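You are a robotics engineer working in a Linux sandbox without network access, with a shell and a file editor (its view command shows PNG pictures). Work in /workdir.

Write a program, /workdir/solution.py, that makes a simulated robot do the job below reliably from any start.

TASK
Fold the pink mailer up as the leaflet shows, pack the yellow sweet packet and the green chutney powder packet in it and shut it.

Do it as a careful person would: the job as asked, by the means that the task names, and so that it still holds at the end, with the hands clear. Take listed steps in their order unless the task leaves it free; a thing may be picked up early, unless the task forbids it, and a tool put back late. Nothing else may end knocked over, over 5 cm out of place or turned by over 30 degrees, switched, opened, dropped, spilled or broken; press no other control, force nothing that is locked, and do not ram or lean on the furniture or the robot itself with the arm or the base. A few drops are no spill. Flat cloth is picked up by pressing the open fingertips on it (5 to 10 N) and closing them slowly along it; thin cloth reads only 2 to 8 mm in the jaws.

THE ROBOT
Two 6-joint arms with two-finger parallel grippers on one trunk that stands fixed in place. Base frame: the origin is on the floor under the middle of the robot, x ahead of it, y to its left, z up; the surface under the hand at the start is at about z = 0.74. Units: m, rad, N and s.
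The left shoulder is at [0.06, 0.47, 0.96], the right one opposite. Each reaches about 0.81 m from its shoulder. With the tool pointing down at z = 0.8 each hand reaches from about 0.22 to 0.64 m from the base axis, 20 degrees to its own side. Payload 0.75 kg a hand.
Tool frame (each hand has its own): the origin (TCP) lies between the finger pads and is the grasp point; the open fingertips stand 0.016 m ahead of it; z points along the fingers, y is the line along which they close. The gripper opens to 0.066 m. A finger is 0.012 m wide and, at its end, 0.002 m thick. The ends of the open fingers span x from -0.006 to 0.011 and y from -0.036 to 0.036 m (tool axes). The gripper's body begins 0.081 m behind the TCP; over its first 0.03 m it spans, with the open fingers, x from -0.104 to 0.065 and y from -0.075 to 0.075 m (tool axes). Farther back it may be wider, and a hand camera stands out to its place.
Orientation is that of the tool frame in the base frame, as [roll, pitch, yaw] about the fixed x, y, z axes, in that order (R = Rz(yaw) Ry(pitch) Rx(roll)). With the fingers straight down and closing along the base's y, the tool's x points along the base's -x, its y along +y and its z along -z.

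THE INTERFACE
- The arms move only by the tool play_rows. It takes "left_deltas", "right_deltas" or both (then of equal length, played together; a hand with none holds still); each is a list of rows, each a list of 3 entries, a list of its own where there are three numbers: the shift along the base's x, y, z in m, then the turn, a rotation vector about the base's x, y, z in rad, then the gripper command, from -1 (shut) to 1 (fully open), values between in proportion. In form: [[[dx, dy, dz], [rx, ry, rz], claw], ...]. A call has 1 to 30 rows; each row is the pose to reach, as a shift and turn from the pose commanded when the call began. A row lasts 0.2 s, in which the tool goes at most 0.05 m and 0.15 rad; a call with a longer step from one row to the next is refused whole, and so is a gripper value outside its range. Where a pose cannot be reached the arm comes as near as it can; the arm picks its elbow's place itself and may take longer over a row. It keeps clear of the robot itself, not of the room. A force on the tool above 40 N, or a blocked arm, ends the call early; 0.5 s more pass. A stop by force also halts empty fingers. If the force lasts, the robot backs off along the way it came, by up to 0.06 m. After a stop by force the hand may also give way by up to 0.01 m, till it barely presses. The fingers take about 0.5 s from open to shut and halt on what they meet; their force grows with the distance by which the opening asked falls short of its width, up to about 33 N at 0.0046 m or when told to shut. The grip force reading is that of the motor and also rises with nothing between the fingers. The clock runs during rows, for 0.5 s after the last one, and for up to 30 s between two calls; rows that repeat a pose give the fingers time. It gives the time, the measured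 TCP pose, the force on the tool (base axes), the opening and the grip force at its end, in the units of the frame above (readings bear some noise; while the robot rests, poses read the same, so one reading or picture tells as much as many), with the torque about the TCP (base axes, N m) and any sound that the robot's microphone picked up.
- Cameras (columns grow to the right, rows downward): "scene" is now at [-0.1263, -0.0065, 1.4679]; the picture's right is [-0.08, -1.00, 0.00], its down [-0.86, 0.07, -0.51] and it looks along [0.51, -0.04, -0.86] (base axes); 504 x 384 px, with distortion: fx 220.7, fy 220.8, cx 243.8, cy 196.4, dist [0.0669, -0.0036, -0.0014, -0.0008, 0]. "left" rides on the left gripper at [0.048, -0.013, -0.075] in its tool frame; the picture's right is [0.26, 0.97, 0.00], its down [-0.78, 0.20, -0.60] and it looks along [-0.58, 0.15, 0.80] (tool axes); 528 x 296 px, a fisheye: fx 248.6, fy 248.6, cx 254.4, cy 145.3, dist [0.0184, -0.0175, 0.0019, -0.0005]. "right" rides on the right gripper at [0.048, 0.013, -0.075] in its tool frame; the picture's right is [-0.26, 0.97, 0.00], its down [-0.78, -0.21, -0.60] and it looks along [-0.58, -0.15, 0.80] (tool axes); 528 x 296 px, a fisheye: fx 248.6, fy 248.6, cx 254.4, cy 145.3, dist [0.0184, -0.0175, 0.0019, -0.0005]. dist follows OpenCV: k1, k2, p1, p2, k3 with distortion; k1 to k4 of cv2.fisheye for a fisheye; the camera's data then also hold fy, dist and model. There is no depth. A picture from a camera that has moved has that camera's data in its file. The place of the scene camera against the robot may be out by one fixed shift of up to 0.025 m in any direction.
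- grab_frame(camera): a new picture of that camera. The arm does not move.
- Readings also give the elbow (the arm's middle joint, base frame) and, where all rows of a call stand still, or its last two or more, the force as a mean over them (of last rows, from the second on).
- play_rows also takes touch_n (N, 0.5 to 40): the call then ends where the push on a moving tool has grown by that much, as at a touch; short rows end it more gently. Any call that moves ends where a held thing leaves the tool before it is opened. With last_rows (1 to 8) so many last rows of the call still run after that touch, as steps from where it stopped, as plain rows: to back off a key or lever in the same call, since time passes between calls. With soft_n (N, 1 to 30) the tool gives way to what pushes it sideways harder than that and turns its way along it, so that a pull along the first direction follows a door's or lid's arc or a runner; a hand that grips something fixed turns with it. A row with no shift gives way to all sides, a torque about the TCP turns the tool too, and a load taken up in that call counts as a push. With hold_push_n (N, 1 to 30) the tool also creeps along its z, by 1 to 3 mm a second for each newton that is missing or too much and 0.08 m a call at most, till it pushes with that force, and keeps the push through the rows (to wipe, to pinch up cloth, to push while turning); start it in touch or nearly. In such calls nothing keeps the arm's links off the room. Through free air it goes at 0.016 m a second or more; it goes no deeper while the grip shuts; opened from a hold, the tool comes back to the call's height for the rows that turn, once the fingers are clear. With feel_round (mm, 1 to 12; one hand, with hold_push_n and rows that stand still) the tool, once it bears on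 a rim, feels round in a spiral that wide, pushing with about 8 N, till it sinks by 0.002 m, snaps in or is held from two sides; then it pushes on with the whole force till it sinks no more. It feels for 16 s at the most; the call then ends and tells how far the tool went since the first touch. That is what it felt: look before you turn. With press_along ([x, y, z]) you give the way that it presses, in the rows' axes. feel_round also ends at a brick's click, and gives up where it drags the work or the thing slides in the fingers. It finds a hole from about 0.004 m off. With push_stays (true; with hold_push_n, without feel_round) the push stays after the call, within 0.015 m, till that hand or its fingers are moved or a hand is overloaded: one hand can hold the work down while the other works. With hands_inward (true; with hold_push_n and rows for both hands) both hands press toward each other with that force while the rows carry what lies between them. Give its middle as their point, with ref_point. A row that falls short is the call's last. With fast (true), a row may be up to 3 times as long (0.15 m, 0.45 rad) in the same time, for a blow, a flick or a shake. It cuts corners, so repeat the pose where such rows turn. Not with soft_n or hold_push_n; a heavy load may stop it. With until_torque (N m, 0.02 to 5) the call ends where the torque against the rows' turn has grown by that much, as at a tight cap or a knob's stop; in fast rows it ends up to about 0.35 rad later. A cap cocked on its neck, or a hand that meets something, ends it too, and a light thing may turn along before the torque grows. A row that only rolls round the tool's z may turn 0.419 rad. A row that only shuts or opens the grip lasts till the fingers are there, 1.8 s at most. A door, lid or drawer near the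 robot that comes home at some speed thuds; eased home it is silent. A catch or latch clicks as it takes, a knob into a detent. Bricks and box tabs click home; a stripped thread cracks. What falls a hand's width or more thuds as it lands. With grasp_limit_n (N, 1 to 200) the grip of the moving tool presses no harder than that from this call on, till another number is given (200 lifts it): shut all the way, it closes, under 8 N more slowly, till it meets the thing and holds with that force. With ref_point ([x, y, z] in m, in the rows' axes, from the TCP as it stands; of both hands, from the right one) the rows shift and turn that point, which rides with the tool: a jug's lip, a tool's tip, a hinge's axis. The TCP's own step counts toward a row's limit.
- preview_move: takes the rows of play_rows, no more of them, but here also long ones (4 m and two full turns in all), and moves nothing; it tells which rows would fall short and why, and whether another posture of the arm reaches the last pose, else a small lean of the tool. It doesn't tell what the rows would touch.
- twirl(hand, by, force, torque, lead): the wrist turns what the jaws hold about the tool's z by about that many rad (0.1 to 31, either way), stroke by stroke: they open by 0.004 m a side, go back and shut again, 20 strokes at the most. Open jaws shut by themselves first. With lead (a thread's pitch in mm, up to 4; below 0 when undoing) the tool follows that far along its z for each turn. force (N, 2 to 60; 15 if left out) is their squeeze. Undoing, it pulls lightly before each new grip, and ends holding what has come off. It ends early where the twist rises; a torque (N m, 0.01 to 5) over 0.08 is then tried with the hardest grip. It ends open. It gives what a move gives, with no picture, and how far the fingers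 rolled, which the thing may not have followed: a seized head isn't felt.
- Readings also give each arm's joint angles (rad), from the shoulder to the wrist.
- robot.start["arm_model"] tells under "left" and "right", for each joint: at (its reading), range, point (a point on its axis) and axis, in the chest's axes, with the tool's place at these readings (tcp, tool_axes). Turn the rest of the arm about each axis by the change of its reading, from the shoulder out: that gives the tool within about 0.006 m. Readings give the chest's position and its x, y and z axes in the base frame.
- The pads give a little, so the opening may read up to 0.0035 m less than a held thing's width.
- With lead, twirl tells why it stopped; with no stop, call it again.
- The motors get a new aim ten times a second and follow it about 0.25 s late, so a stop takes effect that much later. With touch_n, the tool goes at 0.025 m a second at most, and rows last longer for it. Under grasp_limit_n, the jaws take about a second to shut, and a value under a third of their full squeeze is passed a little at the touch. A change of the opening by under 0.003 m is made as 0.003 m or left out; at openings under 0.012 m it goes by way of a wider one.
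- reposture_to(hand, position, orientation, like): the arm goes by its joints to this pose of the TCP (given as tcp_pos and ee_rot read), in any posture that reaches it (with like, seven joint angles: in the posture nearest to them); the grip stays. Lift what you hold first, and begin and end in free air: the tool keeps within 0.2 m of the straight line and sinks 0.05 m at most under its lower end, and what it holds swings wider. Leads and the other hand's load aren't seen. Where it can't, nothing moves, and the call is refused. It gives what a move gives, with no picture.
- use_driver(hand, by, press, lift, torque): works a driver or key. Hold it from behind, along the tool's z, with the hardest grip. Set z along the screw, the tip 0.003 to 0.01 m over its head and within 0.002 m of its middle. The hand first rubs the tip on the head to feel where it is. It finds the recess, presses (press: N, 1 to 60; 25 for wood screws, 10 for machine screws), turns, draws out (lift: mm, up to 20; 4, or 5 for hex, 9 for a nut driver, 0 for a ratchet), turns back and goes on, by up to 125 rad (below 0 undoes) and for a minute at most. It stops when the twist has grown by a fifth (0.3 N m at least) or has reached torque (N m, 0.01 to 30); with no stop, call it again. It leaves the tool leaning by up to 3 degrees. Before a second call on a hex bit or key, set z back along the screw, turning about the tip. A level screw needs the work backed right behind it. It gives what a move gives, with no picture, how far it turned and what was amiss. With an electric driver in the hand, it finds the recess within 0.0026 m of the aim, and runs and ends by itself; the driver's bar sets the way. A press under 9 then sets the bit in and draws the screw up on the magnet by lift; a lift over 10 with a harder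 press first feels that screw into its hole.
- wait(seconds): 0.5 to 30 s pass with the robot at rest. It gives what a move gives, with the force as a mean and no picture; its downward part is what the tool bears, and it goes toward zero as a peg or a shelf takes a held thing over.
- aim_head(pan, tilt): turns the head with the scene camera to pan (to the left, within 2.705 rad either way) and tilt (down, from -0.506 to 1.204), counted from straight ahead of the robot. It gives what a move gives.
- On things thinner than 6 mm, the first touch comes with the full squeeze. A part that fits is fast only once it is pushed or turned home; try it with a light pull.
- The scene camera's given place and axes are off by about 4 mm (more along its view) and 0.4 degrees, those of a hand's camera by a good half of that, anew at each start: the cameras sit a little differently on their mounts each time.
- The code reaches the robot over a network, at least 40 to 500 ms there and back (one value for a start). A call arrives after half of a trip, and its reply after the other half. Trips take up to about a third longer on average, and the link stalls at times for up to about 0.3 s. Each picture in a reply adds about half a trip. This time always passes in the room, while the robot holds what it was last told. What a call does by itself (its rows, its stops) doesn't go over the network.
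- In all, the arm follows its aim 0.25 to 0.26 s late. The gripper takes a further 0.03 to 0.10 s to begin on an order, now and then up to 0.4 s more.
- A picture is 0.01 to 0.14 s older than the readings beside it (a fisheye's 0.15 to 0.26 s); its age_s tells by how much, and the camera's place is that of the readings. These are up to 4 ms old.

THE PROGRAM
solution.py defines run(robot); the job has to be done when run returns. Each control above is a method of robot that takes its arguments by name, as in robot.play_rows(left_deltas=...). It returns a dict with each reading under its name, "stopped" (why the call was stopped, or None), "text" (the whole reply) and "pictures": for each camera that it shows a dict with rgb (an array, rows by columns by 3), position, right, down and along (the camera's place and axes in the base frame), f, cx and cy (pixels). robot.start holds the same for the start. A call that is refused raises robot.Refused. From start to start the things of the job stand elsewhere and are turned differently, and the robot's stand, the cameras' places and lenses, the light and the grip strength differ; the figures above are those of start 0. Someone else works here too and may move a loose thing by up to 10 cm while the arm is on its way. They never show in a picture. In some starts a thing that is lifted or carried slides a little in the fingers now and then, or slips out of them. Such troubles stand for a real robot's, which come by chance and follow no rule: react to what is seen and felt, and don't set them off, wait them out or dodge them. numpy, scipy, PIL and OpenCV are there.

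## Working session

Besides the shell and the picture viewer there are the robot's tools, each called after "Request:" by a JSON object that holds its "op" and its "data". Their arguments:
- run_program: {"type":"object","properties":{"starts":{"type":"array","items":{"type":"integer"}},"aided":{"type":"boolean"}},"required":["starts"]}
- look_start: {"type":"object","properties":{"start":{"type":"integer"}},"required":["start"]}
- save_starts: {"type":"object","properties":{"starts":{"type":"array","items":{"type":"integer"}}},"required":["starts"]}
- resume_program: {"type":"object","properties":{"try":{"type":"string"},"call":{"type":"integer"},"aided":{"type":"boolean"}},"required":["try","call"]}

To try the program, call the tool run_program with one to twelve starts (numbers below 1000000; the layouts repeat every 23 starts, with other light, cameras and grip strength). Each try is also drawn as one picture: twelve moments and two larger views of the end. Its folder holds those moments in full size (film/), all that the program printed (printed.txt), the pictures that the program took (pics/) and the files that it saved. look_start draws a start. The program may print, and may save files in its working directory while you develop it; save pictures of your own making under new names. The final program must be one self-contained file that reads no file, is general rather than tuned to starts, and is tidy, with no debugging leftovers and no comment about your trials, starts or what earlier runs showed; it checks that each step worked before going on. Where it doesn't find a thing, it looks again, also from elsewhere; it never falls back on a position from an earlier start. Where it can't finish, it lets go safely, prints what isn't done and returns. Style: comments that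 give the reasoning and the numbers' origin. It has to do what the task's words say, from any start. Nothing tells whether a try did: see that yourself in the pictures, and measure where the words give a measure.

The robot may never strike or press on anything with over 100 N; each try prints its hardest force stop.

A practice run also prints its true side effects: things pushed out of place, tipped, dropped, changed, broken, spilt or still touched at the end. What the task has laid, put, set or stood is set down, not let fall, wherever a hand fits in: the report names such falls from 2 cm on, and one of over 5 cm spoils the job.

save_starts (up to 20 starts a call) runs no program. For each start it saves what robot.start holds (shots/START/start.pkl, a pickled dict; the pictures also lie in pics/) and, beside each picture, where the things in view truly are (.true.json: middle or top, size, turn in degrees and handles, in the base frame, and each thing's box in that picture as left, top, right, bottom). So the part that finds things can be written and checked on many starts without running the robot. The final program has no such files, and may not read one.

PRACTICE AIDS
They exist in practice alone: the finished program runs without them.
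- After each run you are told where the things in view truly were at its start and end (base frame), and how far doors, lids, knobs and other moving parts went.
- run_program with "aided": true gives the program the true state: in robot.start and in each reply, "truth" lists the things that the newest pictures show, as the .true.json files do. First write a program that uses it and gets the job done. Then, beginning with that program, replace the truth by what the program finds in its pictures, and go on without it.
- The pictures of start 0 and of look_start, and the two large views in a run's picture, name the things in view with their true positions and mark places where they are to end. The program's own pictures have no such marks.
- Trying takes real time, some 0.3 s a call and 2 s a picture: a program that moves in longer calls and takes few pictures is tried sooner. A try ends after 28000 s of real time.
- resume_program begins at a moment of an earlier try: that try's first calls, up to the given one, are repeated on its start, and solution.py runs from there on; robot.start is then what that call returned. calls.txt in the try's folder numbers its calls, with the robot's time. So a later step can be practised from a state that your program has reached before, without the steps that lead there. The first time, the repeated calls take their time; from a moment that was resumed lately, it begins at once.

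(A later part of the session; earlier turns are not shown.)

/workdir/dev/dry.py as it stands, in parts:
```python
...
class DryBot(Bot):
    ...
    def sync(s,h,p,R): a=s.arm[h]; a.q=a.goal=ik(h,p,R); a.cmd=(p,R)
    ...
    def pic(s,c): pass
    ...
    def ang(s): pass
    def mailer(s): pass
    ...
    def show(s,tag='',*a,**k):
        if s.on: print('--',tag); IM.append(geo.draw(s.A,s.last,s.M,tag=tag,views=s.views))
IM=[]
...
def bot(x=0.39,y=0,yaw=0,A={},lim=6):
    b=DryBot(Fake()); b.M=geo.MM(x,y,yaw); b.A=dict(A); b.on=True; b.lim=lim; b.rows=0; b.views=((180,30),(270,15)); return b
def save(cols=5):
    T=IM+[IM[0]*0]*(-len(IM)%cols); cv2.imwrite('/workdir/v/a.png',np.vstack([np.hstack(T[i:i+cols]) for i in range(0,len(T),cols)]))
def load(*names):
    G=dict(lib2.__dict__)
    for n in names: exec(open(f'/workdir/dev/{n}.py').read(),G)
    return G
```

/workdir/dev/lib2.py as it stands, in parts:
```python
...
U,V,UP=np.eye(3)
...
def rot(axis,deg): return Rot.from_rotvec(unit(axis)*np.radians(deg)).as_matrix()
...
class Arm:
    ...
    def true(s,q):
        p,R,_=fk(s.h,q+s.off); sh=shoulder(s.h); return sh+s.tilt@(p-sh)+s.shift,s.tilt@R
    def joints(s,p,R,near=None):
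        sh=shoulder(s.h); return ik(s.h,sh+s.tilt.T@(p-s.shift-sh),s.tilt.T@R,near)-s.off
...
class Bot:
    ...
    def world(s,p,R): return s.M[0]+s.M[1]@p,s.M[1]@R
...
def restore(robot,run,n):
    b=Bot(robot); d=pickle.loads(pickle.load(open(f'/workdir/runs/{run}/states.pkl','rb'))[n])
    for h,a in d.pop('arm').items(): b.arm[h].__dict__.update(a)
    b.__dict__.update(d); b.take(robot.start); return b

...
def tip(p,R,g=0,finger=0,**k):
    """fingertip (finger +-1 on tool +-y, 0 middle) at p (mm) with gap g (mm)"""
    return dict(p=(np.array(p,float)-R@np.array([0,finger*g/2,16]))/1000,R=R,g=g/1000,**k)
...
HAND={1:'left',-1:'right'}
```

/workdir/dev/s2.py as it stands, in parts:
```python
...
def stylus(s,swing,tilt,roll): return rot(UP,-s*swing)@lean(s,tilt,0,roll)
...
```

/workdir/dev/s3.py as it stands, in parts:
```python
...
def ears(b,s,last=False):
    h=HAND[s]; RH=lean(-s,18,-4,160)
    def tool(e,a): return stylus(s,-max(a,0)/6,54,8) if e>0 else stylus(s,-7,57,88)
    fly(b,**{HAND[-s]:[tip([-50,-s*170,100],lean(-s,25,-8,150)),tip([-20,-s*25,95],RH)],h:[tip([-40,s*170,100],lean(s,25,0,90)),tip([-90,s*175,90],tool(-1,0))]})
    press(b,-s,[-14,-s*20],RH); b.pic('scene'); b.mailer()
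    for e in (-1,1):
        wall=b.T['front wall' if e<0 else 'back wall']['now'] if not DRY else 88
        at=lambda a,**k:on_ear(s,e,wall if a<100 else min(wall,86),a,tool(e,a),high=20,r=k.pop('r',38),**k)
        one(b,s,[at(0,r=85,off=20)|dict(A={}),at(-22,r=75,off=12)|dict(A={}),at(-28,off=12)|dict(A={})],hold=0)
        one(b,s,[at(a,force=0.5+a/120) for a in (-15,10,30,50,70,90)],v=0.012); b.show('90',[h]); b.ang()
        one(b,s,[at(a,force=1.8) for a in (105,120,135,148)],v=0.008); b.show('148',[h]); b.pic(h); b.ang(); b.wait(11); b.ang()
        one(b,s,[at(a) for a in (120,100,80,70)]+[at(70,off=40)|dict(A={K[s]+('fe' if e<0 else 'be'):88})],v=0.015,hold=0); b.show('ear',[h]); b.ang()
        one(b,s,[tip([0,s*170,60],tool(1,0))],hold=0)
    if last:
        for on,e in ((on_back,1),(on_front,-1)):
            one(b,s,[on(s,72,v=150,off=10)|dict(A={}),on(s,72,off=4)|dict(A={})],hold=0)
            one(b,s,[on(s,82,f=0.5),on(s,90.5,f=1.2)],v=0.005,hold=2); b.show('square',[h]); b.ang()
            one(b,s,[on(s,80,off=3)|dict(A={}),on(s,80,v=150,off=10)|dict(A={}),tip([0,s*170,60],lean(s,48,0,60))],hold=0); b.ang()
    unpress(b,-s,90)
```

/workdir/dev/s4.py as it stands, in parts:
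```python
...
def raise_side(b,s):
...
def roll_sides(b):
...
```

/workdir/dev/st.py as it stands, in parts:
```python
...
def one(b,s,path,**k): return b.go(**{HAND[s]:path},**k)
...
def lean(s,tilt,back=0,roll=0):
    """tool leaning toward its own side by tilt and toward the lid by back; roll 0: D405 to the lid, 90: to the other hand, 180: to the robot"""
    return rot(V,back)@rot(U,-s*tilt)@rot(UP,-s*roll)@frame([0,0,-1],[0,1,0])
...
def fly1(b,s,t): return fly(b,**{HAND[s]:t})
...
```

```bash
cd /workdir; for f in geo p4 vis0 an5 sheet lay; do echo "### $f"; cat dev/$f.py; done
```

```text
### geo
import numpy as np, cv2
from scipy.spatial import ConvexHull
from lib2 import *
def rect(u0,u1,v0,v1): return [(u0,v0),(u1,v0),(u1,v1),(u0,v1)]
PAN={'base':(None,None,None,rect(-56.5,56.5,-90.8,90.8)),
 'fw':('base',(-56.5,0),(-1,0),rect(-118.5,-56.5,-87.4,87.4)),'bw':('base',(56.5,0),(1,0),rect(56.5,119.7,-87.4,87.4)),
 'l':('bw',(119.7,0),(1,0),rect(119.7,229,-79.5,79.5)),'tf':('l',(229,0),(1,0),[(229,-75),(267,-74.5),(279,-69),(285.5,-57),(285.5,57),(279,69),(267,74.5),(229,75)])}
for k,s in (('l',1),('r',-1)):
    m=lambda P:[(u,v*s) for u,v in P]
    PAN[k+'fe']=('fw',(0,87.4*s),(0,s),m([(-59.5,87.4),(-117.5,87.4),(-117.5,112),(-102.5,137.5),(-61,137.5)]))
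    PAN[k+'be']=('bw',(0,87.4*s),(0,s),m([(59.5,87.4),(117.5,87.4),(117,112),(102,137.5),(61,137.5)]))
    PAN[k+'ow']=('base',(0,90.8*s),(0,s),m(rect(-58,58,90.8,153.8))); PAN[k+'wt']=(k+'ow',(0,153.8*s),(0,s),m(rect(-56,56,153.8,160.6)))
    PAN[k+'iw']=(k+'wt',(0,160.6*s),(0,s),m([(-53.8,160.6),(53.8,160.6),(52.3,220.3),(39,223),(-39,223),(-52.3,220.3)]))
    PAN[k+'lw']=('l',(0,79.5*s),(0,s),m([(121.5,79.5),(127,98),(137,112),(150,123.5),(167,131),(185,133.5),(203,132.5),(222,79.5)]))
def card(A):
    T={}; out={}
    for k,(par,h,d,P) in PAN.items():
        if par is None: T[k]=(np.eye(3),np.zeros(3))
        else:
            R=rot(np.cross([*d,0],UP),A.get(k,0)); h3=np.array([*h,1.3]); R0,t0=T[par]; T[k]=(R0@R,R0@(h3-R@h3)+t0)
        out[k]=np.c_[np.array(P),np.full(len(P),1.3)]@T[k][0].T+T[k][1]
    return out
def dense(P,step=4):
    c=P.mean(0); Q=[]
    for a,b in zip(P,np.roll(P,-1,0)):
        n=int(np.linalg.norm(b-a)/step*1.5)+1; e=a+(b-a)*np.arange(n)[:,None]/n; m=int(np.linalg.norm(e-c,axis=1).max()/step)+1
        Q.append((e[None]+(c-e)[None]*(np.arange(m)/m)[:,None,None]).reshape(-1,3))
    return np.vstack(Q)
def box(x,y,z): return np.array([[a,b,c] for a in x for b in y for c in z],float)
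def hand(h,g):
    H={}
    for s,n in ((1,'f+'),(-1,'f-')):
        H[n]=np.array([[x*sx+1,s*(g/2+y),z] for z,x,ys in ((16,6,(0,2)),(-25,20,(4,20)),(-45,29,(6,24)),(-55,26,(7,25)),(-81,22,(7,25))) for y in ys for sx in (1,-1)])
    H['rail']=box((-25,20),(-75,75),(-105,-81)); y=-13*SIDE[h]; H['cam']=box((20,64),(y-10,y+10),(-97,-74))
    H['mot']=box((-40,22),(-25,25),(-165,-105)); H['d405']=np.array([[x,y,z] for x,z in ((-104,-97),(-66,-112),(-114,-122),(-78,-139),(-40,-134),(-40,-118)) for y in (-24,24)],float)
    H['wr']=box((-35,35),(-35,35),(-228,-165)); return H
def solids(h,p,R,g,M):
    S={k:P@R.T+p*1000 for k,P in hand(h,g*1000).items()}
    pw,Rw=M[0]+M[1]@p,M[1]@R; q=ik(h,pw,Rw); A=Rz(-SIDE[h]*q[0]); R4=A@Ry(q[1]+q[2]); el=shoulder(h)+A@Ry(q[1])@[0.0595,0,0.3]
    S['arm']=((box((-25,25),(-30,30),(0,300))/1000@R4.T+el)-M[0])@M[1]*1000
    return S,q
def sd(P,Q):
    E=ConvexHull(P).equations; return (Q@E[:,:3].T+E[:,3]).max(1).min()
def edges(P):
    Q=[]
    for t in ConvexHull(P).simplices:
        for i in range(3): Q.append(P[t[i]]+(P[t[i-1]]-P[t[i]])*np.linspace(0,1,12)[:,None])
    return np.vstack(Q)
def check(A,poses,M,lim=8,tag=''):
    """poses: hand -> (p,R,g)"""
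    C={k:dense(P) for k,P in card(A).items()}; S={}; out=tag
    for h,(p,R,g) in poses.items():
        S[h],q=solids(h,p,R,g,M); d=np.linalg.norm(M[0]+M[1]@(p-0.1997*R[:,2])-shoulder(h))
        out+=f' | {h[0].upper()} d{d*1000:.0f} q{np.round(q,1).tolist()}'.replace(', ',',')
        for k,P in S[h].items():
            for n,Q in C.items():
                s=sd(P,Q)-1.3
                if s<lim: out+=f' {k}/{n}:{s:.0f}'
            if P[:,2].min()<lim: out+=f' {k}/tab:{P[:,2].min():.0f}'
            W=edges(P)/1000@M[1].T+M[0]; s=np.maximum(W[:,0]-0.18,W[:,2]-0.833).min()*1000
            if s<20 and k!='arm': out+=f' {k}/PLAT:{s:.0f}'
    if len(S)==2:
        best=min((min(sd(P,edges(Q)),sd(Q,edges(P))),k,n) for k,P in S['left'].items() for n,Q in S['right'].items()); out+=f' | LR {best[1]}/{best[2]}:{best[0]:.0f}'
    print(out)
def draw(A,poses,M,views=((180,30),(270,15)),size=330,sc=0.62,c0=(0,0,95),tag=''):
    F=[]
    def tri(P,col,n=3):
        if n==0 or np.linalg.norm(P-np.roll(P,1,0),axis=1).max()<25: F.append((P,col)); return
        m=(P+np.roll(P,-1,0))/2
        for t in ([P[0],m[0],m[2]],[P[1],m[1],m[0]],[P[2],m[2],m[1]],m): tri(np.array(t),col,n-1)
    for i,(k,P) in enumerate(card(A).items()):
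        for a,b in zip(P,np.roll(P,-1,0)): tri(np.array([a,b,P.mean(0)]),np.array([200,150,255])-[0,0,0] if i%2 else np.array([220,170,250]))
    for h,(p,R,g) in poses.items():
        for k,P in solids(h,p,R,g,M)[0].items():
            for t in ConvexHull(P).simplices: tri(P[t],np.array([230,150,90] if h=='left' else [110,200,110])*(0.7 if k in('cam','d405') else 1),2)
    P=np.array([f[0] for f in F]); col=np.array([f[1] for f in F]); n=np.cross(P[:,1]-P[:,0],P[:,2]-P[:,0]); n/=np.linalg.norm(n,axis=1)[:,None]+1e-9
    col=col*(0.5+0.5*abs(n@unit([0.5,0.3,0.8])))[:,None]; T=[]
    for az,el in views:
        az,el=np.radians([az,el]); e=np.array([np.cos(az)*np.cos(el),np.sin(az)*np.cos(el),np.sin(el)]); r=np.array([-np.sin(az),np.cos(az),0]); u=np.cross(e,r)
        im=np.full((size,size,3),255,np.uint8); X=np.stack([(P-c0)@r,-(P-c0)@u],2)*sc+size/2
        for i in np.argsort((P@e).mean(1)): cv2.fillConvexPoly(im,np.round(X[i]*8).astype(np.int32),col[i].tolist(),shift=3)
        cv2.putText(im,tag,(3,14),0,0.45,(0,0,0),1); T.append(im)
    return np.vstack(T)
def MM(x,y=0,yaw=0): return np.array([x,y,0.74]),Rz(np.radians(yaw))
def P3(t,g=0): return t['p'],t['R'],t.get('g',g)
_C={}
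def clear(As,h,t,M,others=(),skip=('base','tab'),reach=0.58):
    """least clearance (mm) of hand pose t against card states As, table, platform, other hand poses; joint margins in mm-like units"""
    p,R,g=P3(t); S,q=solids(h,p,R,g,M); out=[]
    key=repr(As)
    if key not in _C: _C[key]={k:np.vstack([dense(card(A)[k],6) for A in As]) for k in PAN}
    C=_C[key]
    for k,P in S.items():
        E=ConvexHull(P).equations; lo,hi=P.min(0)-40,P.max(0)+40
        for n,Q in C.items():
            if k[0]=='f' and n in skip: continue
            Q=Q[((Q>lo)&(Q<hi)).all(1)]
            if len(Q): out.append(((Q@E[:,:3].T+E[:,3]).max(1).min()-1.3,k+'/'+n))
        if not(k[0]=='f' and 'tab' in skip): out.append((P[:,2].min()-3,k+'/tab'))
        if k!='arm':
            W=np.vstack([P,(P[:,None]+P[None]).reshape(-1,3)/2])/1000@M[1].T+M[0]; out.append((np.maximum(W[:,0]-0.18,W[:,2]-0.833).min()*1000-5,k+'/PLAT'))
    for ho,to in others:
        So=solids(ho,*P3(to),M)[0]; Q=np.vstack([np.vstack([P,(P[:,None]+P[None]).reshape(-1,3)/2]) for P in So.values()])
        for k,P in S.items(): out.append((sd(P,Q)-15,k+'/OTHER'))
    d=np.linalg.norm(M[0]+M[1]@(p-0.1997*R[:,2])-shoulder(h))
    out+=[((reach-d)*1000+10,'reach'),((2.95-abs(q[5]))*50,'q7'),((q[4]-0.15)*70,'q6'),((3.0-abs(q[3]))*50,'q5')]
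    return min(out)
def search(f,x0,sig,n=400,seed=0):
    rg=np.random.default_rng(seed); x=np.array(x0,float); best=f(x); sig=np.array(sig,float)
    for i in range(n):
        y=x+rg.normal(size=len(x))*sig*rg.choice([0.2,0.5,1,2]); v=f(y)
        if v[0]>best[0]: x,best=y,v
    print(x.round(),best); return x
### p4
from dry import *
from geo import clear,search,MM
G=load('st','s1','s2','s3'); lean=G['lean']; on_ear=G['on_ear']; M=MM(0.385); s=1
import geo
H=[('right',tip([-14,-s*20,2.6],lean(-s,18,-4,160)))]
for e in (1,):
  k='lfe' if e<0 else 'lbe'
  def f(x):
    out=[]
    for a in (-25,20,50,90,148):
      for bw in (94,78):
        R=rot(UP,-s*e*(x[2]+(x[3]-x[2])*a/148))@lean(s,x[0],0,x[1]); t=on_ear(s,e,88 if e<0 else bw,a,R,high=x[4])
        A={'fw':88,'bw':bw,'llw':8,k:a}|({'lfe':88} if e>0 else {})
        out.append(clear([A],'left',t,M,H,skip=(k,'low','base','tab','fw','lwt','lfe')))
        S=geo.solids('left',t['p'],t['R'],0,M)[0]; out.append((min(P[:,2].min() for n,P in S.items() if n[0]!='f')-8,'table'))
    return min(out) if 14<x[4]<26 else (-99,'')
  for roll in ((100,140) if e<0 else (0,30,-40)): print(e,roll,end=' '); search(f,[50,roll,0,-10,20],[4,10,6,6,3],70)
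### vis0
from lib import *
import pickle
from scipy.optimize import least_squares
from scipy import ndimage as ndi
def project(pic,Xc):
    x=Xc[:,0]; y=Xc[:,1]; z=Xc[:,2]; k=pic['dist']
    if pic['model']=='fisheye':
        r=np.hypot(x,y)+1e-12; t=np.arctan2(r,z); t2=t*t
        s=t*(1+t2*(k[0]+t2*(k[1]+t2*(k[2]+t2*k[3]))))/r; a,b=x*s,y*s
    else:
        a,b=x/z,y/z; r2=a*a+b*b; s=1+r2*(k[0]+r2*(k[1]+r2*k[4]))
        a,b=a*s+2*k[2]*a*b+k[3]*(r2+2*a*a),b*s+k[2]*(r2+2*b*b)+2*k[3]*a*b
    return np.c_[pic['cx']+pic['f']*a,pic['cy']+pic['fy']*b]
def campose(pic):
    C=np.column_stack([pic['right'],pic['down'],pic['along']]); return np.array(pic['position']),Rot.from_matrix(C).as_matrix()
def rectify(pic,c,C,w=0.0026,res=0.0005):
    U,V=np.meshgrid(np.arange(0.30,-0.135,-res),np.arange(0.24,-0.24,-res),indexing='ij')
    X=np.c_[U.ravel(),V.ravel(),np.full(U.size,w)]
    uv=project(pic,(X-c)@C).astype(np.float32)
    return cv2.remap(pic['rgb'],uv[:,0].reshape(U.shape),uv[:,1].reshape(U.shape),cv2.INTER_LINEAR)
HALF=np.array([[-118.5,14],[-118.5,87],[-117.5,112],[-102.5,137.5],[-61,137.5],[np.nan]*2,[-58,140],[-58,152],[np.nan]*2,[-53.8,162],[-52.3,220.3],[np.nan]*2,[-17,220.3],[17,220.3],[np.nan]*2,[52.3,220.3],[53.8,162],[np.nan]*2,[58,152],[58,140],[np.nan]*2,[61,137.5],[102,137.5],[116.5,112],[np.nan]*2,[127,98],[137,112],[150,123.5],[167,131],[185,133.5],[203,132.5],[220,86],[np.nan]*2,[233,75],[267,74.5],[279,69],[285,57],[285.5,0]])/1000
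def samples(H,step=0.004):
    P=[];N=[]
    for sg in (1,-1):
        for a,b in zip(H[:-1],H[1:]):
            if np.isnan(a[0]+b[0]): continue
            L=np.linalg.norm(b-a); n=max(1,int(L/step)); t=(np.arange(n)+0.5)/n; d=(b-a)/L
            P.append((a+t[:,None]*(b-a))*[1,sg]); N.append(np.tile(np.array([-d[1],d[0]])*[1,sg],(n,1)))
    return np.vstack(P),np.vstack(N)
def feat(pic):
    im=cv2.GaussianBlur(pic['rgb'].astype(np.float32),(0,0),0.7)
    return (im[...,2]-im[...,1])/(im.sum(2)+30)*3,im.mean(2),(im[...,0]-im[...,1])/(im.sum(2)+30)*3
def fitpose(pic,c,C,H,ranges=(25,15,8,4,3)):
    P,N=samples(H); X=np.c_[P,np.full(len(P),0.0018)]; X2=X+np.c_[N,np.zeros(len(N))]*0.001
    F,G,A=feat(pic); dark=ndi.binary_dilation(G<0.45*np.percentile(G,80),iterations=3)
    for rg in ranges:
        uv=project(pic,(X-c)@C); t=project(pic,(X+np.c_[-N[:,1],N[:,0],0*N[:,0]]*0.001-c)@C)-uv
        n=np.c_[-t[:,1],t[:,0]]; n/=np.linalg.norm(n,axis=1)[:,None]; n*=np.sign(((project(pic,(X2-c)@C)-uv)*n).sum(1))[:,None]
        s=np.arange(-rg-2,rg+2.01,0.5); Q=uv[:,None]+s[None,:,None]*n[:,None]
        g=ndi.map_coordinates(F,[Q[...,1],Q[...,0]],order=1,cval=np.nan); dk=ndi.map_coordinates(dark.astype(np.uint8),[Q[...,1],Q[...,0]],order=0,cval=1)
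        d=np.nan_to_num(g[:,:-4]-g[:,4:])*(1-dk[:,2:-2]); k=d[:,1:-1].argmax(1)+1; i=np.arange(len(k))
        ok=(d[i,k]>0.12)&(dk[i,k+2]==0)&(((X-c)@C)[:,2]>0.02)
        sub=0.5*(d[i,k-1]-d[i,k+1])/np.minimum(d[i,k-1]-2*d[i,k]+d[i,k+1],-1e-6)
        E=uv+(s[k+2]+0.5*np.clip(sub,-1,1))[:,None]*n
        def res(x): return ((project(pic,(X[ok]-c-x[:3])@(Rot.from_rotvec(x[3:]).as_matrix()@C))-E[ok])*n[ok]).sum(1)
        r=least_squares(lambda x:np.r_[res(x),x[:3]/0.02,x[3:]/0.1],np.zeros(6),loss='soft_l1',f_scale=max(0.5,rg/8)); x=r.x
        c=c+x[:3]; C=Rot.from_rotvec(x[3:]).as_matrix()@C
    e=r.fun[:-6]; cov=np.linalg.inv(r.jac.T@r.jac)
    return c,C,ok.sum(),np.median(abs(e)),cov
### an5
from vis0 import *
from an1 import fk
from an2 import grav
O=pickle.load(open('fits.pkl','rb'))
def model(h,o,x,opt):
    q=o['q']; dq=x[:6].copy()
    if 'flex' in opt: dq+=np.r_[0,x[12],x[13],x[14],x[14],0]*o['G'][:,0]
    if 'back' in opt: dq+=x[15:21]*np.sign(o['mv'])
    p,R,_=fk(h,q+dq)
    if 'base' in opt:
        sh=np.array([0.06,0.47*SIDE[h],0.96]); B=Rot.from_rotvec(np.r_[x[24:26],0]).as_matrix(); p=sh+B@(p-sh)+x[21:24]; R=B@R
    if 'harm' in opt: pass
    c=p+R@(o['mc']+x[6:9]); C=R@Rot.from_rotvec(x[9:12]).as_matrix()@o['mC']
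    return c,C,p
for st in (3,16):
  for h in HANDS:
    S=[o for o in O if o['st']==st and o['h']==h]
    for o in S:
        r=o['l']['r']; p=np.array(r[h+'_tcp_pos']); R=Rot.from_euler('xyz',r[h+'_ee_rot']).as_matrix()
        c0,C0=campose(o['l']['pic']); o['mc']=R.T@(c0-p); o['mC']=R.T@C0; o['q']=np.array(r[h+'_joint angles'])[[0,1,3,4,5,6]]; o['G']=grav(h,o['q'])
        o['mv']=o['q']-np.array(o['prev']['r'].get(h+'_joint angles',np.zeros(7)))[[0,1,3,4,5,6]]
        o['W']=np.linalg.cholesky(np.linalg.inv(o['cov']*1.5**2+np.diag([0.0005**2]*3+[0.002**2]*3))).T
    for opt in ('','flex','flex back','flex base'):
        def raw(x):
            E=[]
            for o in S:
                c,C,p=model(h,o,x,opt); Rm=o['M'][1]
                E.append(np.r_[Rm.T@(c-o['c']),Rm.T@Rot.from_matrix(C@o['C'].T).as_rotvec()])
            return np.array(E)
        sig=np.r_[[0.1]*6,[0.003]*3,[0.005]*3,[0.1]*3,[0.01]*6,[0.02]*3,[0.05]*2]
        r=least_squares(lambda x:np.r_[np.concatenate([o['W']@e for o,e in zip(S,raw(x))]),x/sig],np.zeros(26),loss='soft_l1')
        E=raw(r.x); tip=np.array([e[:3]+np.cross(e[3:],o['M'][1].T@o['C']@[0,0,0.09]) for e,o in zip(E,S)])
        print(st,h,opt.ljust(10),'cost %.0f'%r.cost,'tip mm',(tip.std(0)*1000).round(1),'deg',np.degrees(E[:,3:].std(0)).round(2),*[(r.x[a:b]*1000).round().astype(int) for a,b in ((0,6),(6,12),(12,15),(15,21),(21,26))])
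### sheet
import sys,glob,cv2,numpy as np,os,re
# sheet.py RUN [cols] [scale] [from] [to] [cams]
a=sys.argv; run=sorted(glob.glob(f'/workdir/runs/{a[1]}*'))[-1] if a[1]!='last' else sorted(glob.glob('/workdir/runs/*'),key=os.path.getmtime)[-1]
cols=int(a[2]) if len(a)>2 else 3; sc=float(a[3]) if len(a)>3 else 1
lo=int(a[4]) if len(a)>4 else 0; hi=int(a[5]) if len(a)>5 else 9999; cams=a[6] if len(a)>6 else 'lrs'
T=[]
for k,f in enumerate(sorted(glob.glob(run+'/pics/*.png'),key=lambda f:int(os.path.basename(f).split('_')[0]))):
    n=os.path.basename(f)[:-4]
    if not lo<=k<=hi or n.split('_')[1][0] not in cams: continue
    im=cv2.imread(f)
    if 'scene' in n:
        import json; j=json.load(open(f[:-4]+'.json')); X=np.array([0.38,0,0.8])-j['position']
        z=X@j['along']; u=int(j['cx']+j['f']*(X@j['right'])/z); v=int(j['cy']+j['f']*(X@j['down'])/z)
        im=cv2.resize(cv2.getRectSubPix(im,(198,111),(u,v)),(528,296),interpolation=cv2.INTER_CUBIC)
    else: im=im[::-1,::-1]
    im=(255*(im/255.)**0.75).astype(np.uint8)
    im=cv2.resize(im,None,fx=sc,fy=sc,interpolation=cv2.INTER_AREA if sc<1 else cv2.INTER_CUBIC)
    cv2.putText(im,f'{k} '+n,(5,18),0,0.55,(0,255,255),2); T.append(im)
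while len(T)%cols: T.append(T[0]*0)
cv2.imwrite('/workdir/v/s.png',np.vstack([np.hstack(T[i:i+cols]) for i in range(0,len(T),cols)])); print(run,len(T))
### lay
import sys; sys.path.insert(0,'/workdir/dev')
import pickle,json,numpy as np,cv2
from vis0 import project,campose
T=[]
for st in range(23):
    s=pickle.load(open(f'/workdir/shots/{st}/start.pkl','rb')); pic=s['pictures']['scene']; c,C=campose(pic); r=0.0035
    X,Y=np.meshgrid(np.arange(0.80,0.10,-r),np.arange(0.53,-0.53,-r),indexing='ij')
    uv=project(pic,(np.c_[X.ravel(),Y.ravel(),np.full(X.size,0.74)]-c)@C).astype(np.float32)
    im=cv2.remap(pic['rgb'],uv[:,0].reshape(X.shape),uv[:,1].reshape(X.shape),cv2.INTER_LINEAR)[...,::-1].copy()
    px=lambda x,y:(int((0.53-y)/r),int((0.80-x)/r))
    for x in (0.2,0.4,0.6):
        for y in (-0.4,-0.2,0,0.2,0.4): cv2.circle(im,px(x,y),1,(255,255,0),-1)
    j=json.load(open(f'/workdir/shots/{st}/pics/000_scene.true.json'))
    for t in j['things']:
        if 'packet' in t['name']:
            a=np.radians(t['yaw']); R=np.array([[np.cos(a),-np.sin(a)],[np.sin(a),np.cos(a)]]); P=np.array([[1,1],[1,-1],[-1,-1],[-1,1]])*t['size'][:2]/2@R.T+t['centre'][:2]
            cv2.polylines(im,[np.array([px(*p) for p in P])],True,(0,0,255),1)
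    cv2.putText(im,str(st),(3,14),0,0.5,(0,255,255),2); T.append(im)
T.append(T[0]*0); cv2.imwrite('/workdir/v/a.png',np.vstack([np.hstack(T[i:i+6]) for i in range(0,24,6)]))
```

```bash
cd /workdir; ls -la --time-style=full-iso runs | head -30; for r in 006_start3 006_start16; do ls -la --time-style=full-iso runs/$r | head -12; tail -2 runs/$r/calls.txt; done; cat dev/p5.py; cat dev/p3.py
```

```text
total 164
drwxr-xr-x 41 agent agent 4096 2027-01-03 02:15:54.877552682 +0000 .
drwxr-xr-x  9 agent agent 4096 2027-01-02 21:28:06.216942722 +0000 ..
drwxr-xr-x  4 agent agent 4096 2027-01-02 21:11:10.984884421 +0000 003_start0
drwxr-xr-x  4 agent agent 4096 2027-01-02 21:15:42.352894339 +0000 004_start3
drwxr-xr-x  4 agent agent 4096 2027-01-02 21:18:11.936899806 +0000 005_start3
drwxr-xr-x  4 agent agent 4096 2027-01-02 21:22:48.436909912 +0000 006_start16
drwxr-xr-x  4 agent agent 4096 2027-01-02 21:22:34.008909385 +0000 006_start3
drwxr-xr-x  4 agent agent 4096 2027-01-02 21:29:47.620925233 +0000 007_start3
drwxr-xr-x  4 agent agent 4096 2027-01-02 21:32:51.028931936 +0000 008_start3
drwxr-xr-x  4 agent agent 4096 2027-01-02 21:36:36.728940186 +0000 009_start3
drwxr-xr-x  4 agent agent 4096 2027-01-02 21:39:47.800947169 +0000 010_start3
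drwxr-xr-x  4 agent agent 4096 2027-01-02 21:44:42.972957957 +0000 011_start3
drwxr-xr-x  4 agent agent 4096 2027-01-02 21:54:17.768978966 +0000 012_start3
drwxr-xr-x  3 agent agent 4096 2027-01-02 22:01:17.916994322 +0000 013_start3
drwxr-xr-x  4 agent agent 4096 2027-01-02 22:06:35.061005913 +0000 014_start3
drwxr-xr-x  4 agent agent 4096 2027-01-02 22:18:33.505032172 +0000 015_start3
drwxr-xr-x  4 agent agent 4096 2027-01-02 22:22:59.077041878 +0000 016_start3
drwxr-xr-x  4 agent agent 4096 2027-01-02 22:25:12.873046768 +0000 017_start3
drwxr-xr-x  4 agent agent 4096 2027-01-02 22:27:37.509052055 +0000 018_start3
drwxr-xr-x  4 agent agent 4096 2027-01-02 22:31:15.473060021 +0000 019_start3
drwxr-xr-x  4 agent agent 4096 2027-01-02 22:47:05.837094756 +0000 020_start3
drwxr-xr-x  4 agent agent 4096 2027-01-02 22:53:38.597109111 +0000 021_start3
drwxr-xr-x  4 agent agent 4096 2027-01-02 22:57:56.425118535 +0000 022_start3
drwxr-xr-x  4 agent agent 4096 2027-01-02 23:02:05.337127632 +0000 023_start3
drwxr-xr-x  4 agent agent 4096 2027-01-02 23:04:38.213133220 +0000 024_start3
drwxr-xr-x  4 agent agent 4096 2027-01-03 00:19:06.161296519 +0000 025_start3
drwxr-xr-x  4 agent agent 4096 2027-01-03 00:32:03.205324920 +0000 026_start3
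drwxr-xr-x  4 agent agent 4096 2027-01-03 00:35:50.657333233 +0000 027_start3
drwxr-xr-x  4 agent agent 4096 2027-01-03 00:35:48.057333138 +0000 027_start30
total 19376
drwxr-xr-x  4 agent agent     4096 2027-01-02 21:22:34.008909385 +0000 .
drwxr-xr-x 41 agent agent     4096 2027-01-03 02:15:54.877552682 +0000 ..
-rw-r--r--  1 agent agent     2589 1970-01-01 00:00:00.000000000 +0000 calls.txt
drwxr-xr-x  2 agent agent     4096 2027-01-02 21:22:33.964909383 +0000 film
-rw-r--r--  1 agent agent  1328174 1970-01-01 00:00:00.000000000 +0000 film.png
-rw-r--r--  1 agent agent 18475389 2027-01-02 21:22:25.292909066 +0000 log.pkl
drwxr-xr-x  2 agent agent     4096 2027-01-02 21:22:21.099974352 +0000 pics
-rw-r--r--  1 agent agent      602 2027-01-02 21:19:56.008903610 +0000 printed.txt
-rw-r--r--  1 agent agent     6305 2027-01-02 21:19:52.632867572 +0000 solution.py
123 171.4 s play_rows
124 174.0 s play_rows
total 19320
drwxr-xr-x  4 agent agent     4096 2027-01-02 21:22:48.436909912 +0000 .
drwxr-xr-x 41 agent agent     4096 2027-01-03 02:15:54.877552682 +0000 ..
-rw-r--r--  1 agent agent     2593 1970-01-01 00:00:00.000000000 +0000 calls.txt
drwxr-xr-x  2 agent agent     4096 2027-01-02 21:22:48.396909911 +0000 film
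-rw-r--r--  1 agent agent  1272815 1970-01-01 00:00:00.000000000 +0000 film.png
-rw-r--r--  1 agent agent 18475455 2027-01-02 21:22:39.684909592 +0000 log.pkl
drwxr-xr-x  2 agent agent     4096 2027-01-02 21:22:35.286347847 +0000 pics
-rw-r--r--  1 agent agent      602 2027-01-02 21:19:54.626798223 +0000 printed.txt
-rw-r--r--  1 agent agent     6305 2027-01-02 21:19:51.551711846 +0000 solution.py
123 191.9 s play_rows
124 194.7 s play_rows
from dry import *
G=load('st'); lean=G['lean']
for y in (-0.04,0.04):
  for tilt,v,w in ((0,87,20),(15,75,30),(30,68,50),(45,110,90),(50,150,90)):
    print(y,tilt,*[ (r,ik('left',np.array([0.385,y+v/1000,0.74+w/1000]),lean(1,tilt,0,r))[3:].round(2)) for r in (0,160,180,200)])
from dry import *
from geo import clear,search,MM
G=load('st','s1','s2'); lean=G['lean']; polar=G['polar']; M=MM(0.385); s=1
As=[{'bw':b,'llw':10,'fw':t} for t in (0,60,100,120,139) for b in (36,50)]
H=np.array([-56.5,32,1.3])
def at(t,side,g,r=62,deep=0,**k): return tip(polar(H,-U,r,t)+polar([0,0,0],-U,1.3,t-90)-deep*UP,lean(s,side,-8,-90),g,1,**k)
O=[('left',t) for t in (at(0,0,55),at(30,0,55),at(60,0,55),at(90,25,28,51),at(138,28,22,51))]
def f(x): return clear(As,'right',tip([x[0],-15,2.6],lean(-1,*x[1:])),M,O,skip=('base','tab')) if x[0]<45 else (-99,'')
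search(f,[32,38,8,70],[5,5,5,20],120)
search(f,[32,38,8,-90],[5,5,5,20],120)
```

```bash
cd /workdir; python3 - <<'E'
import json
j=json.load(open('shots/3/pics/000_scene.true.json'))
for t in j['things']:
    if 'packet' in t['name'] or 'pink mailer'==t['name'] or 'lid' in t['name']: print(t)
print([k for k in j])
import pickle
s=pickle.load(open('shots/3/start.pkl','rb')); print(s.keys()); print([ (r['range']) for r in s['arm_model']['left']['joints']] if 'joints' in s['arm_model']['left'] else s['arm_model']['left'])
E
tail -30 runs/038_start3/printed.txt; tail -32 runs/035_start3/printed.txt
```

```text
{'name': 'pink mailer', 'centre': [0.334, -0.015, 0.741], 'size': [0.181, 0.113, 0.003], 'yaw': -90.0, 'tilt': 0, 'foot_top_z': [0.74, 0.743], 'box': [256, 166, 308, 202]}
{'name': 'yellow sweet packet', 'centre': [0.421, 0.314, 0.751], 'size': [0.095, 0.052, 0.022], 'yaw': 158.0, 'tilt': 0, 'foot_top_z': [0.74, 0.762], 'box': [196, 135, 222, 158]}
{'name': 'green chutney powder packet', 'centre': [0.551, -0.204, 0.749], 'size': [0.085, 0.048, 0.018], 'yaw': -39.0, 'tilt': 0, 'foot_top_z': [0.74, 0.758], 'box': [326, 140, 351, 160]}
{'name': 'pink mailer left lid wing', 'centre': [0.509, 0.088, 0.741], 'handles': [[0.521, 0.111, 0.741]], 'moves': 'turns', 'axis': [1.0, 0.0, 0.0], 'pivot': [0.507, 0.065, 0.741], 'now': 0.0, 'shut_open': [90.0, 0.0], 'box': [259, 136, 275, 155]}
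{'name': 'pink mailer lid', 'centre': [0.509, -0.015, 0.741], 'moves': 'turns', 'axis': [0.0, -1.0, 0.0], 'pivot': [0.454, -0.015, 0.741], 'now': -0.0, 'shut_open': [90.0, 0.0], 'box': [270, 135, 312, 163]}
['time_s', 'things']
dict_keys(['stopped', 'text', 't', 'left_tcp_pos', 'left_ee_rot', 'left_force', 'left_wrist_torque', 'left_grip_width', 'left_gripper_force', 'left_joint angles', 'left_elbow', 'right_tcp_pos', 'right_ee_rot', 'right_force', 'right_wrist_torque', 'right_grip_width', 'right_gripper_force', 'right_joint angles', 'right_elbow', 'chest position', 'chest axes', 'head pan, tilt', 'pictures', 'arm_model'])
{'at': [0.76149, 0.35133, 0.0, 1.40394, 0.00052, 1.41023, 0.75608], 'range': [[-3.05433, 3.05433], [-1.81514, 1.22173], [0.0, 0.0], [0.03491, 3.10669], [-3.05433, 3.05433], [-1.8326, 2.19911], [-3.05433, 3.05433]], 'point': [[0.06, 0.47, -0.048], [0.06, 0.47, 0.0], [0.06, 0.47, 0.0], [0.1752, 0.3602, 0.2612], [0.3175, 0.2245, 0.2245], [0.3887, 0.1567, 0.2062], [0.3868, 0.1584, 0.1015]], 'axis': [[0.0, 0.0, -1.0], [0.6899, 0.7239, 0.0], [0.0, 0.0, 0.0], [0.6899, 0.7239, 0.0], [-0.7116, 0.6782, 0.1834], [0.6899, 0.7239, -0.0005], [0.0177, -0.0161, 0.9997]], 'slides': [False, False, False, False, False, False, False], 'tcp': [0.3852, 0.1599, 0.0065], 'tool_axes': [[-0.9998, 0.0042, 0.0169], [0.0045, 0.9999, 0.016], [-0.0169, 0.0161, -0.9997]]}
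   d(2,-0,-0.0)   | ?
[138] ears L [-16.6 22.6 90.7] e[ 1.3 0.6 -1.4] f[ 0 -1 -2] g0 R [ -1.4 -171.3 60.8] e[ 0.5 -1.3 0.7] f[-2 -1 2] g0
right inner wall (r68.8,a-0.1,s-1.8) d-1,0 w-0.0 |(r64.6,a-0.1,s-1.2) d-1,0 w-0.0 |(r63.5,a9.9,s-1.8) d-1,0 w2.8 |(r63.3,a26.4,s-2.0) d-1,0 w13.8 |(r57.9,a54.7,s-4.2) d-1,0 w19.4 |(r59.4,a64.6,s-3.8) d-1,0 w21.8 |
[148] scooped R [ -4.2 -157.6 60.4] e[-4.2 5.5 0.2] f[-1 -3 -1] g52
   d(-1,0,0.0)  bw=90 riw=14 row=14 rwt=15 | ?
[152] under R [ -0.9 -192.5 5.4] e[-1. -0.2 -0.8] f[-2 -1 2] g66
   d(-1,0,0.0)  riw=7 row=1 rwt=7 | ?
[153] 45 R [ -1.7 -151.7 80. ] e[-1.7 1.9 -0.1] f[-1 -1 -3] g66
   d(-1,0,0.0)  bw=89 rbe=85 riw=13 row=43 rwt=15 | ?
[154] 93 R [ -2.5 -68.4 96.4] e[-2.5 -1.1 -2. ] f[-3 -4 2] g66
   d(-1,0,0.0)  rbe=90 riw=16 row=90 rwt=20 | ?
   d(-1,0,0.0)   | ?
[157] side up R [ 3.1 -208.1 108.6] e[ 3.1 -0.1 -0.3] f[ 2 2 -2] g66
   d(-1,0,0.0)  rbe=86 riw=8 rwt=8 | ?
   d(0,0,0.0)  row=50 | ?
[159] right up L [ -4.5 22. 120.5] e[ 0.2 0.3 -1.7] f[ 0 0 -3] g0 R [ 2.7 -192.2 137.6] e[ 2.6 -0.2 -0.2] f[ 2 1 -3] g66
left inner wall (r68.9,a-0.5,s2.6) d0,0 w0.0 |(r63.8,a-0.4,s1.8) d0,0 w0.0 |(r62.5,a9.9,s2.3) d0,0 w2.6 |(r62.5,a27.8,s2.2) d0,0 w13.6 |(r62.7,a52.8,s1.7) d0,0 w38.9 |(r62.9,a64.1,s1.7) d0,0 w50.4 |
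[169] scooped L [ -1.9 159.2 63.5] e[-2. -3.9 3.3] f[0 3 2] g52
   d(0,0,0.0)  liw=22 lwt=1 | ?
[173] under L [ 12.9 197.8 17.7] e[12.8 5.5 11.5] f[-3 8 19] g64
   d(0,0,0.0)  low=1 lwt=2 | ?
[174] 45 L [ -1.3 155.2 78.9] e[-1.3 1.6 -1.1] f[ 0 3 -3] g66
   d(0,0,0.0)  bw=66 lbe=46 liw=45 low=26 lwt=13 rbe=84 | ?
[175] 93 L [ -0.3 66.1 100.1] e[-0.3 -1.2 1.6] f[-2 3 0] g66
   d(0,0,0.0)  bw=58 lbe=74 liw=66 low=65 lwt=16 | ?
   d(0,0,0.0)  lwt=15 | ?
[178] side up L [ 1.6 206.7 109.2] e[ 1.6 -1.3 0.3] f[ 2 -1 -2] g66
   d(0,0,0.0)  bw=66 lbe=53 liw=37 lwt=5 l=0 | ?
   d(0,0,0.0)   | ?
[180] sides up L [ 0.6 190.6 138.3] e[ 0.5 -1.5 0.5] f[ 2 -1 -2] g66 R [ -3.7 -22.3 123.4] e[ 1. -0.6 1.1] f[ 0 0 -1] g0
[168] 35 L [ 6.3 81.5 83.8] e[-1.7 -2.1 -0.3] f[-2 3 2] g66 R [ 6.2 -81.4 84.1] e[-1.8 2.2 0. ] f[-2 -3 2] g66
   d(0,2,0.0)  lbe=90 liw=35 low=90 lwt=6 rbe=98 rfe=99 riw=15 row=93 rwt=16 | ?
[170] 90 L [ 6.8 65.2 50.8] e[-1.2 -0.5 -0.9] f[-3 3 2] g66 R [ 6.8 -64.1 51.5] e[-1.2 1.7 -0.2] f[-3 -1 4] g66
   d(0,2,0.0)  lbe=95 lfe=95 liw=77 low=92 lwt=14 rbe=104 rfe=103 riw=27 row=92 rwt=59 | ?
[172] 120 L [ 9.1 71.2 34.6] e[ 1.1 2.5 -1.6] f[-2 2 4] g52 R [ 8.5 -69.8 38.2] e[ 0.5 -1. 1.9] f[0 1 2] g50
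   d(1,2,0.0)  bw=67 lbe=89 lfe=90 liw=112 low=90 lwt=12 rbe=95 rfe=94 riw=79 row=90 rwt=43 | ?
[174] 150 L [10.6 72.3 33.7] e[ 2.5 -4.5 8.4] f[-5 1 11] g39 R [ 10.2 -72.1 36.1] e[ 2.2 4.7 10.9] f[-8 -6 16] g37
   d(2,1,0.0)  liw=116 lwt=20 rbe=90 rfe=90 riw=104 row=89 rwt=32 | ?
[176] 172 L [10.7 72.5 35.8] e[ 2.7 -12.2 15.4] f[-4 3 12] g38 R [ 10.6 -72.4 38.4] e[ 2.6 12.3 18. ] f[-7 -6 18] g36
   d(2,1,0.0)  liw=113 lwt=24 rbe=89 rfe=89 riw=108 rwt=29 | ?
[178] shut L [10.5 72.3 36. ] e[ 2.5 -15.1 16.9] f[ 1 -5 6] g38 R [ 10.3 -72.5 38.6] e[ 2.2 14.9 19.6] f[0 4 8] g36
   d(2,1,0.0)  liw=112 lwt=25 riw=109 rwt=28 | ?
[181] open L [10.3 71.3 36.2] e[ 2.3 -16.1 17.2] f[ 3 -8 5] g42 R [ 9.8 -71.3 38.6] e[ 1.8 16.1 19.5] f[2 7 5] g41
   d(2,1,0.0)  fw=72 lfe=89 liw=110 low=89 lwt=24 riw=106 | ?
   d(2,1,0.0)   | ?
```

```bash
cd /workdir; cat > dev/s5.py <<'E'
def grasp_tool(b,s,p,yaw,back=0):
    """tool over p (mm) closing across a packet whose long axis has this yaw (deg, mailer frame)"""
    a=b.arm[HAND[s]]; Rs=[rot(UP,yaw+k)@lean(s,0,back,180) for k in (0,180)]
    return min(Rs,key=lambda R:abs(a.joints(*b.world(np.array(p)/1000,R))[5]))
def carry(b,s,name,to,yaw1,width,over=60,back=0):
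    h=HAND[s]; t=b.T[name]; p=b.M[1].T@(np.array(t['centre'])-b.M[0])*1000; p[2]=4; yaw=t['yaw']-np.degrees(np.arctan2(b.M[1][1,0],b.M[1][0,0]))
    R=grasp_tool(b,s,p,yaw,back); R1=rot(UP,yaw1)@lean(s,0,back,180) if back else grasp_tool(b,s,to,yaw1)
    fly1(b,s,tip(p+50*UP,R,66)); one(b,s,[tip(p+28*UP,R,66)]); b.pic(h); one(b,s,[tip(p,R,66)],v=0.012)
    one(b,s,[tip(p,R,0)],hold=6,grasp_limit_n=5); b.show('grip',[h]); print(b.r[h+'_gripper_force'],b.r[h+'_grip_width'])
    one(b,s,[tip(p+over*UP,R,0)],v=0.015); b.pic(h); b.show('up',[h])
    fly1(b,s,tip(to+over*UP,R1,0)); one(b,s,[tip(to,R1,0)],v=0.012); b.show('down',[h]); b.pic(h)
    b.arm[h].grip=b.r[h+'_grip_width']
    one(b,s,[tip(to,R1,width+5,n=2)],hold=3); one(b,s,[tip(to+over*UP,R1,width+5)],v=0.015,grasp_limit_n=200); b.pic(h); print(b.T[name]['centre'],b.T[name]['yaw'])
E
python3 - <<'E'
import re
s=open('/workdir/dev/s3.py').read()
s=s.replace("""    for e in (-1,1):
        wall=""","""    for e in (-1,1):
        if e>0 and not last:
            R=lean(s,25,-25,60); one(b,s,[tip([25,s*110,75],R),tip([38,s*70,52],R)],hold=0); one(b,s,[tip([62,s*70,52],R,f=1.5*U,A={'bw':77})],v=0.006); b.show('opened',[h]); b.ang()
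            one(b,s,[tip([35,s*72,56],R,f=0*U),tip([10,s*120,80],R),tip([0,s*170,60],tool(1,0))],hold=0); b.ang()
        wall=""")
open('/workdir/dev/s3.py','w').write(s)
E
cat > dev/r.py <<'E'
def run(robot):
    b=restore(robot,'037_start3',92)
    for a in b.arm.values(): a.bias[:]=0
    one(b,1,[tip([60,200,120],lean(1,20,0,60))],hold=0)
    carry(b,1,'yellow sweet packet',np.array([150,250,4]),0,52); b.show('parked')
    ears(b,1); b.show('left ears'); ears(b,-1,True); b.pic('scene'); b.ang(); b.mailer(); b.show('ears')
    raise_side(b,-1); b.pic('scene'); b.ang(); b.mailer(); b.show('right up')
    raise_side(b,1); b.pic('scene'); b.ang(); b.mailer(); b.show('sides up')
    roll_sides(b)
E
cat > dev/p2.py <<'E'
from dry import *
G=load('st','s1','s2','s3','s4','s5'); b=bot(0.385,A={'bw':92,'fw':85,'llw':8,'lfe':-27,'rfe':-27,'lbe':-27,'rbe':-27}); 
b.T['yellow sweet packet']={'centre':[0.421,0.314,0.751],'yaw':158}
b.sync('left',*b.world(*list(G['on_back'](1,80,70,160,off=8).values())[:2])); b.sync('right',*b.world(np.array([0,-0.152,0.062]),G['lean'](-1,50,0,70)))
G['one'](b,1,[tip([60,200,120],G['lean'](1,20,0,60))],hold=0)
G['carry'](b,1,'yellow sweet packet',np.array([150,250,4]),0,52)
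G['ears'](b,1); IM[:]=IM[-7:]; save(7)
E
cd dev; python3 p2.py 2>&1 | cut -c1-200
```

```text
-- grip
0.0 0.0659
-- up
-- down
[0.421, 0.314, 0.751] 158
  L[-83 186 29] d264 q5=2.1 q6=0.9 q7=-3.0 
  L[-101 164  29] d260 q5=2.2 q6=0.9 q7=-3.0 rail/PLAT:17
  L[-91 127 29] d290 q5=2.3 q6=0.9 q7=-2.9 f+/lfe:-7
  L[-57 139 30] f+/lfe:-5
-- 90
-- 148
-- ear
  !reach left 0 [ 0.7881  0.4105  1.9792  0.1805  0.1478 -0.5276]
  L[ 19 117 88] d381 q5=0.2 q6=0.1 q7=-0.5 
  L[32 77 65] d417 q5=0.0 q6=0.2 q7=-0.3 rail/llw:-7 d405/tf:1
  L[56 77 65] d434 q5=0.1 q6=0.2 q7=-0.5 rail/llw:0
-- opened
  L[29 79 69] d414 q5=-0.0 q6=0.2 q7=-0.3 
  !reach left 1 [ 0.798   0.3578  2.0507  0.1636  0.1281 -0.5031]
  L[ 4 127 93] d363 q5=0.2 q6=0.1 q7=-0.5 
  L[ 92 125 30] f+/lbe:-5 f-/lbe:-7
  L[ 74 135 30] f+/lbe:-5 f-/lbe:-6
  L[ 58 139 31] f-/lbe:-5
  L[ 43 137 31] f-/lbe:-4
-- 90
-- 148
-- ear
```

```bash
cd /workdir; python3 - <<'E'
s=open('/workdir/dev/s3.py').read()
s=s.replace("""R=lean(s,25,-25,60); one(b,s,[tip([25,s*110,75],R),tip([38,s*70,52],R)],hold=0); one(b,s,[tip([62,s*70,52],R,f=1.5*U,A={'bw':77})],v=0.006)""","""R=stylus(s,-18,54,8); one(b,s,[tip([25,s*125,60],R),tip([38,s*76,52],R)],hold=0); one(b,s,[tip([61,s*76,52],R,f=1.5*U,A={'bw':77})],v=0.006)""")
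s=s.replace("tip([35,s*72,56],R,f=0*U),tip([10,s*120,80],R),","tip([35,s*76,54],R,f=0*U),tip([20,s*130,62],R),")
open('/workdir/dev/s3.py','w').write(s)
E
cd dev; python3 p2.py 2>&1 | cut -c1-200 | tail -14; cd ..; ./mk lib2 st s1 s2 s3 s4 s5 r
```

```text
  L[-91 127 29] d290 q5=2.3 q6=0.9 q7=-2.9 f+/lfe:-7
  L[-57 139 30] f+/lfe:-5
-- 90
-- 148
-- ear
  L[34 88 61] f-/llw:-4 rail/llw:2
-- opened
  L[ 92 125 30] f+/lbe:-5 f-/lbe:-7
  L[ 74 135 30] f+/lbe:-5 f-/lbe:-6
  L[ 58 139 31] f-/lbe:-5
  L[ 43 137 31] f-/lbe:-4
-- 90
-- 148
-- ear
```

```bash
cd /workdir; python3 - <<'E'
s=open('/workdir/dev/s3.py').read()
s=s.replace("tip([25,s*125,60],R),tip([38,s*76,52],R)","tip([25,s*125,50],R),tip([38,s*76,40],R)").replace("tip([61,s*76,52],R,f=1.5*U","tip([59,s*76,40],R,f=1.5*U").replace("tip([35,s*76,54],R,f=0*U),tip([20,s*130,62],R)","tip([35,s*76,42],R,f=0*U),tip([20,s*130,55],R)")
open('/workdir/dev/s3.py','w').write(s)
E
cd dev; python3 p2.py 2>&1 | cut -c1-200 | tail -11; cd ..; ./mk lib2 st s1 s2 s3 s4 s5 r
```

```text
-- 148
-- ear
  L[34 88 49] f-/llw:-4 rail/llw:3
-- opened
  L[ 92 125 30] f+/lbe:-5 f-/lbe:-7
  L[ 74 135 30] f+/lbe:-5 f-/lbe:-6
  L[ 58 139 31] f-/lbe:-5
  L[ 43 137 31] f-/lbe:-4
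-- 90
-- 148
-- ear
```

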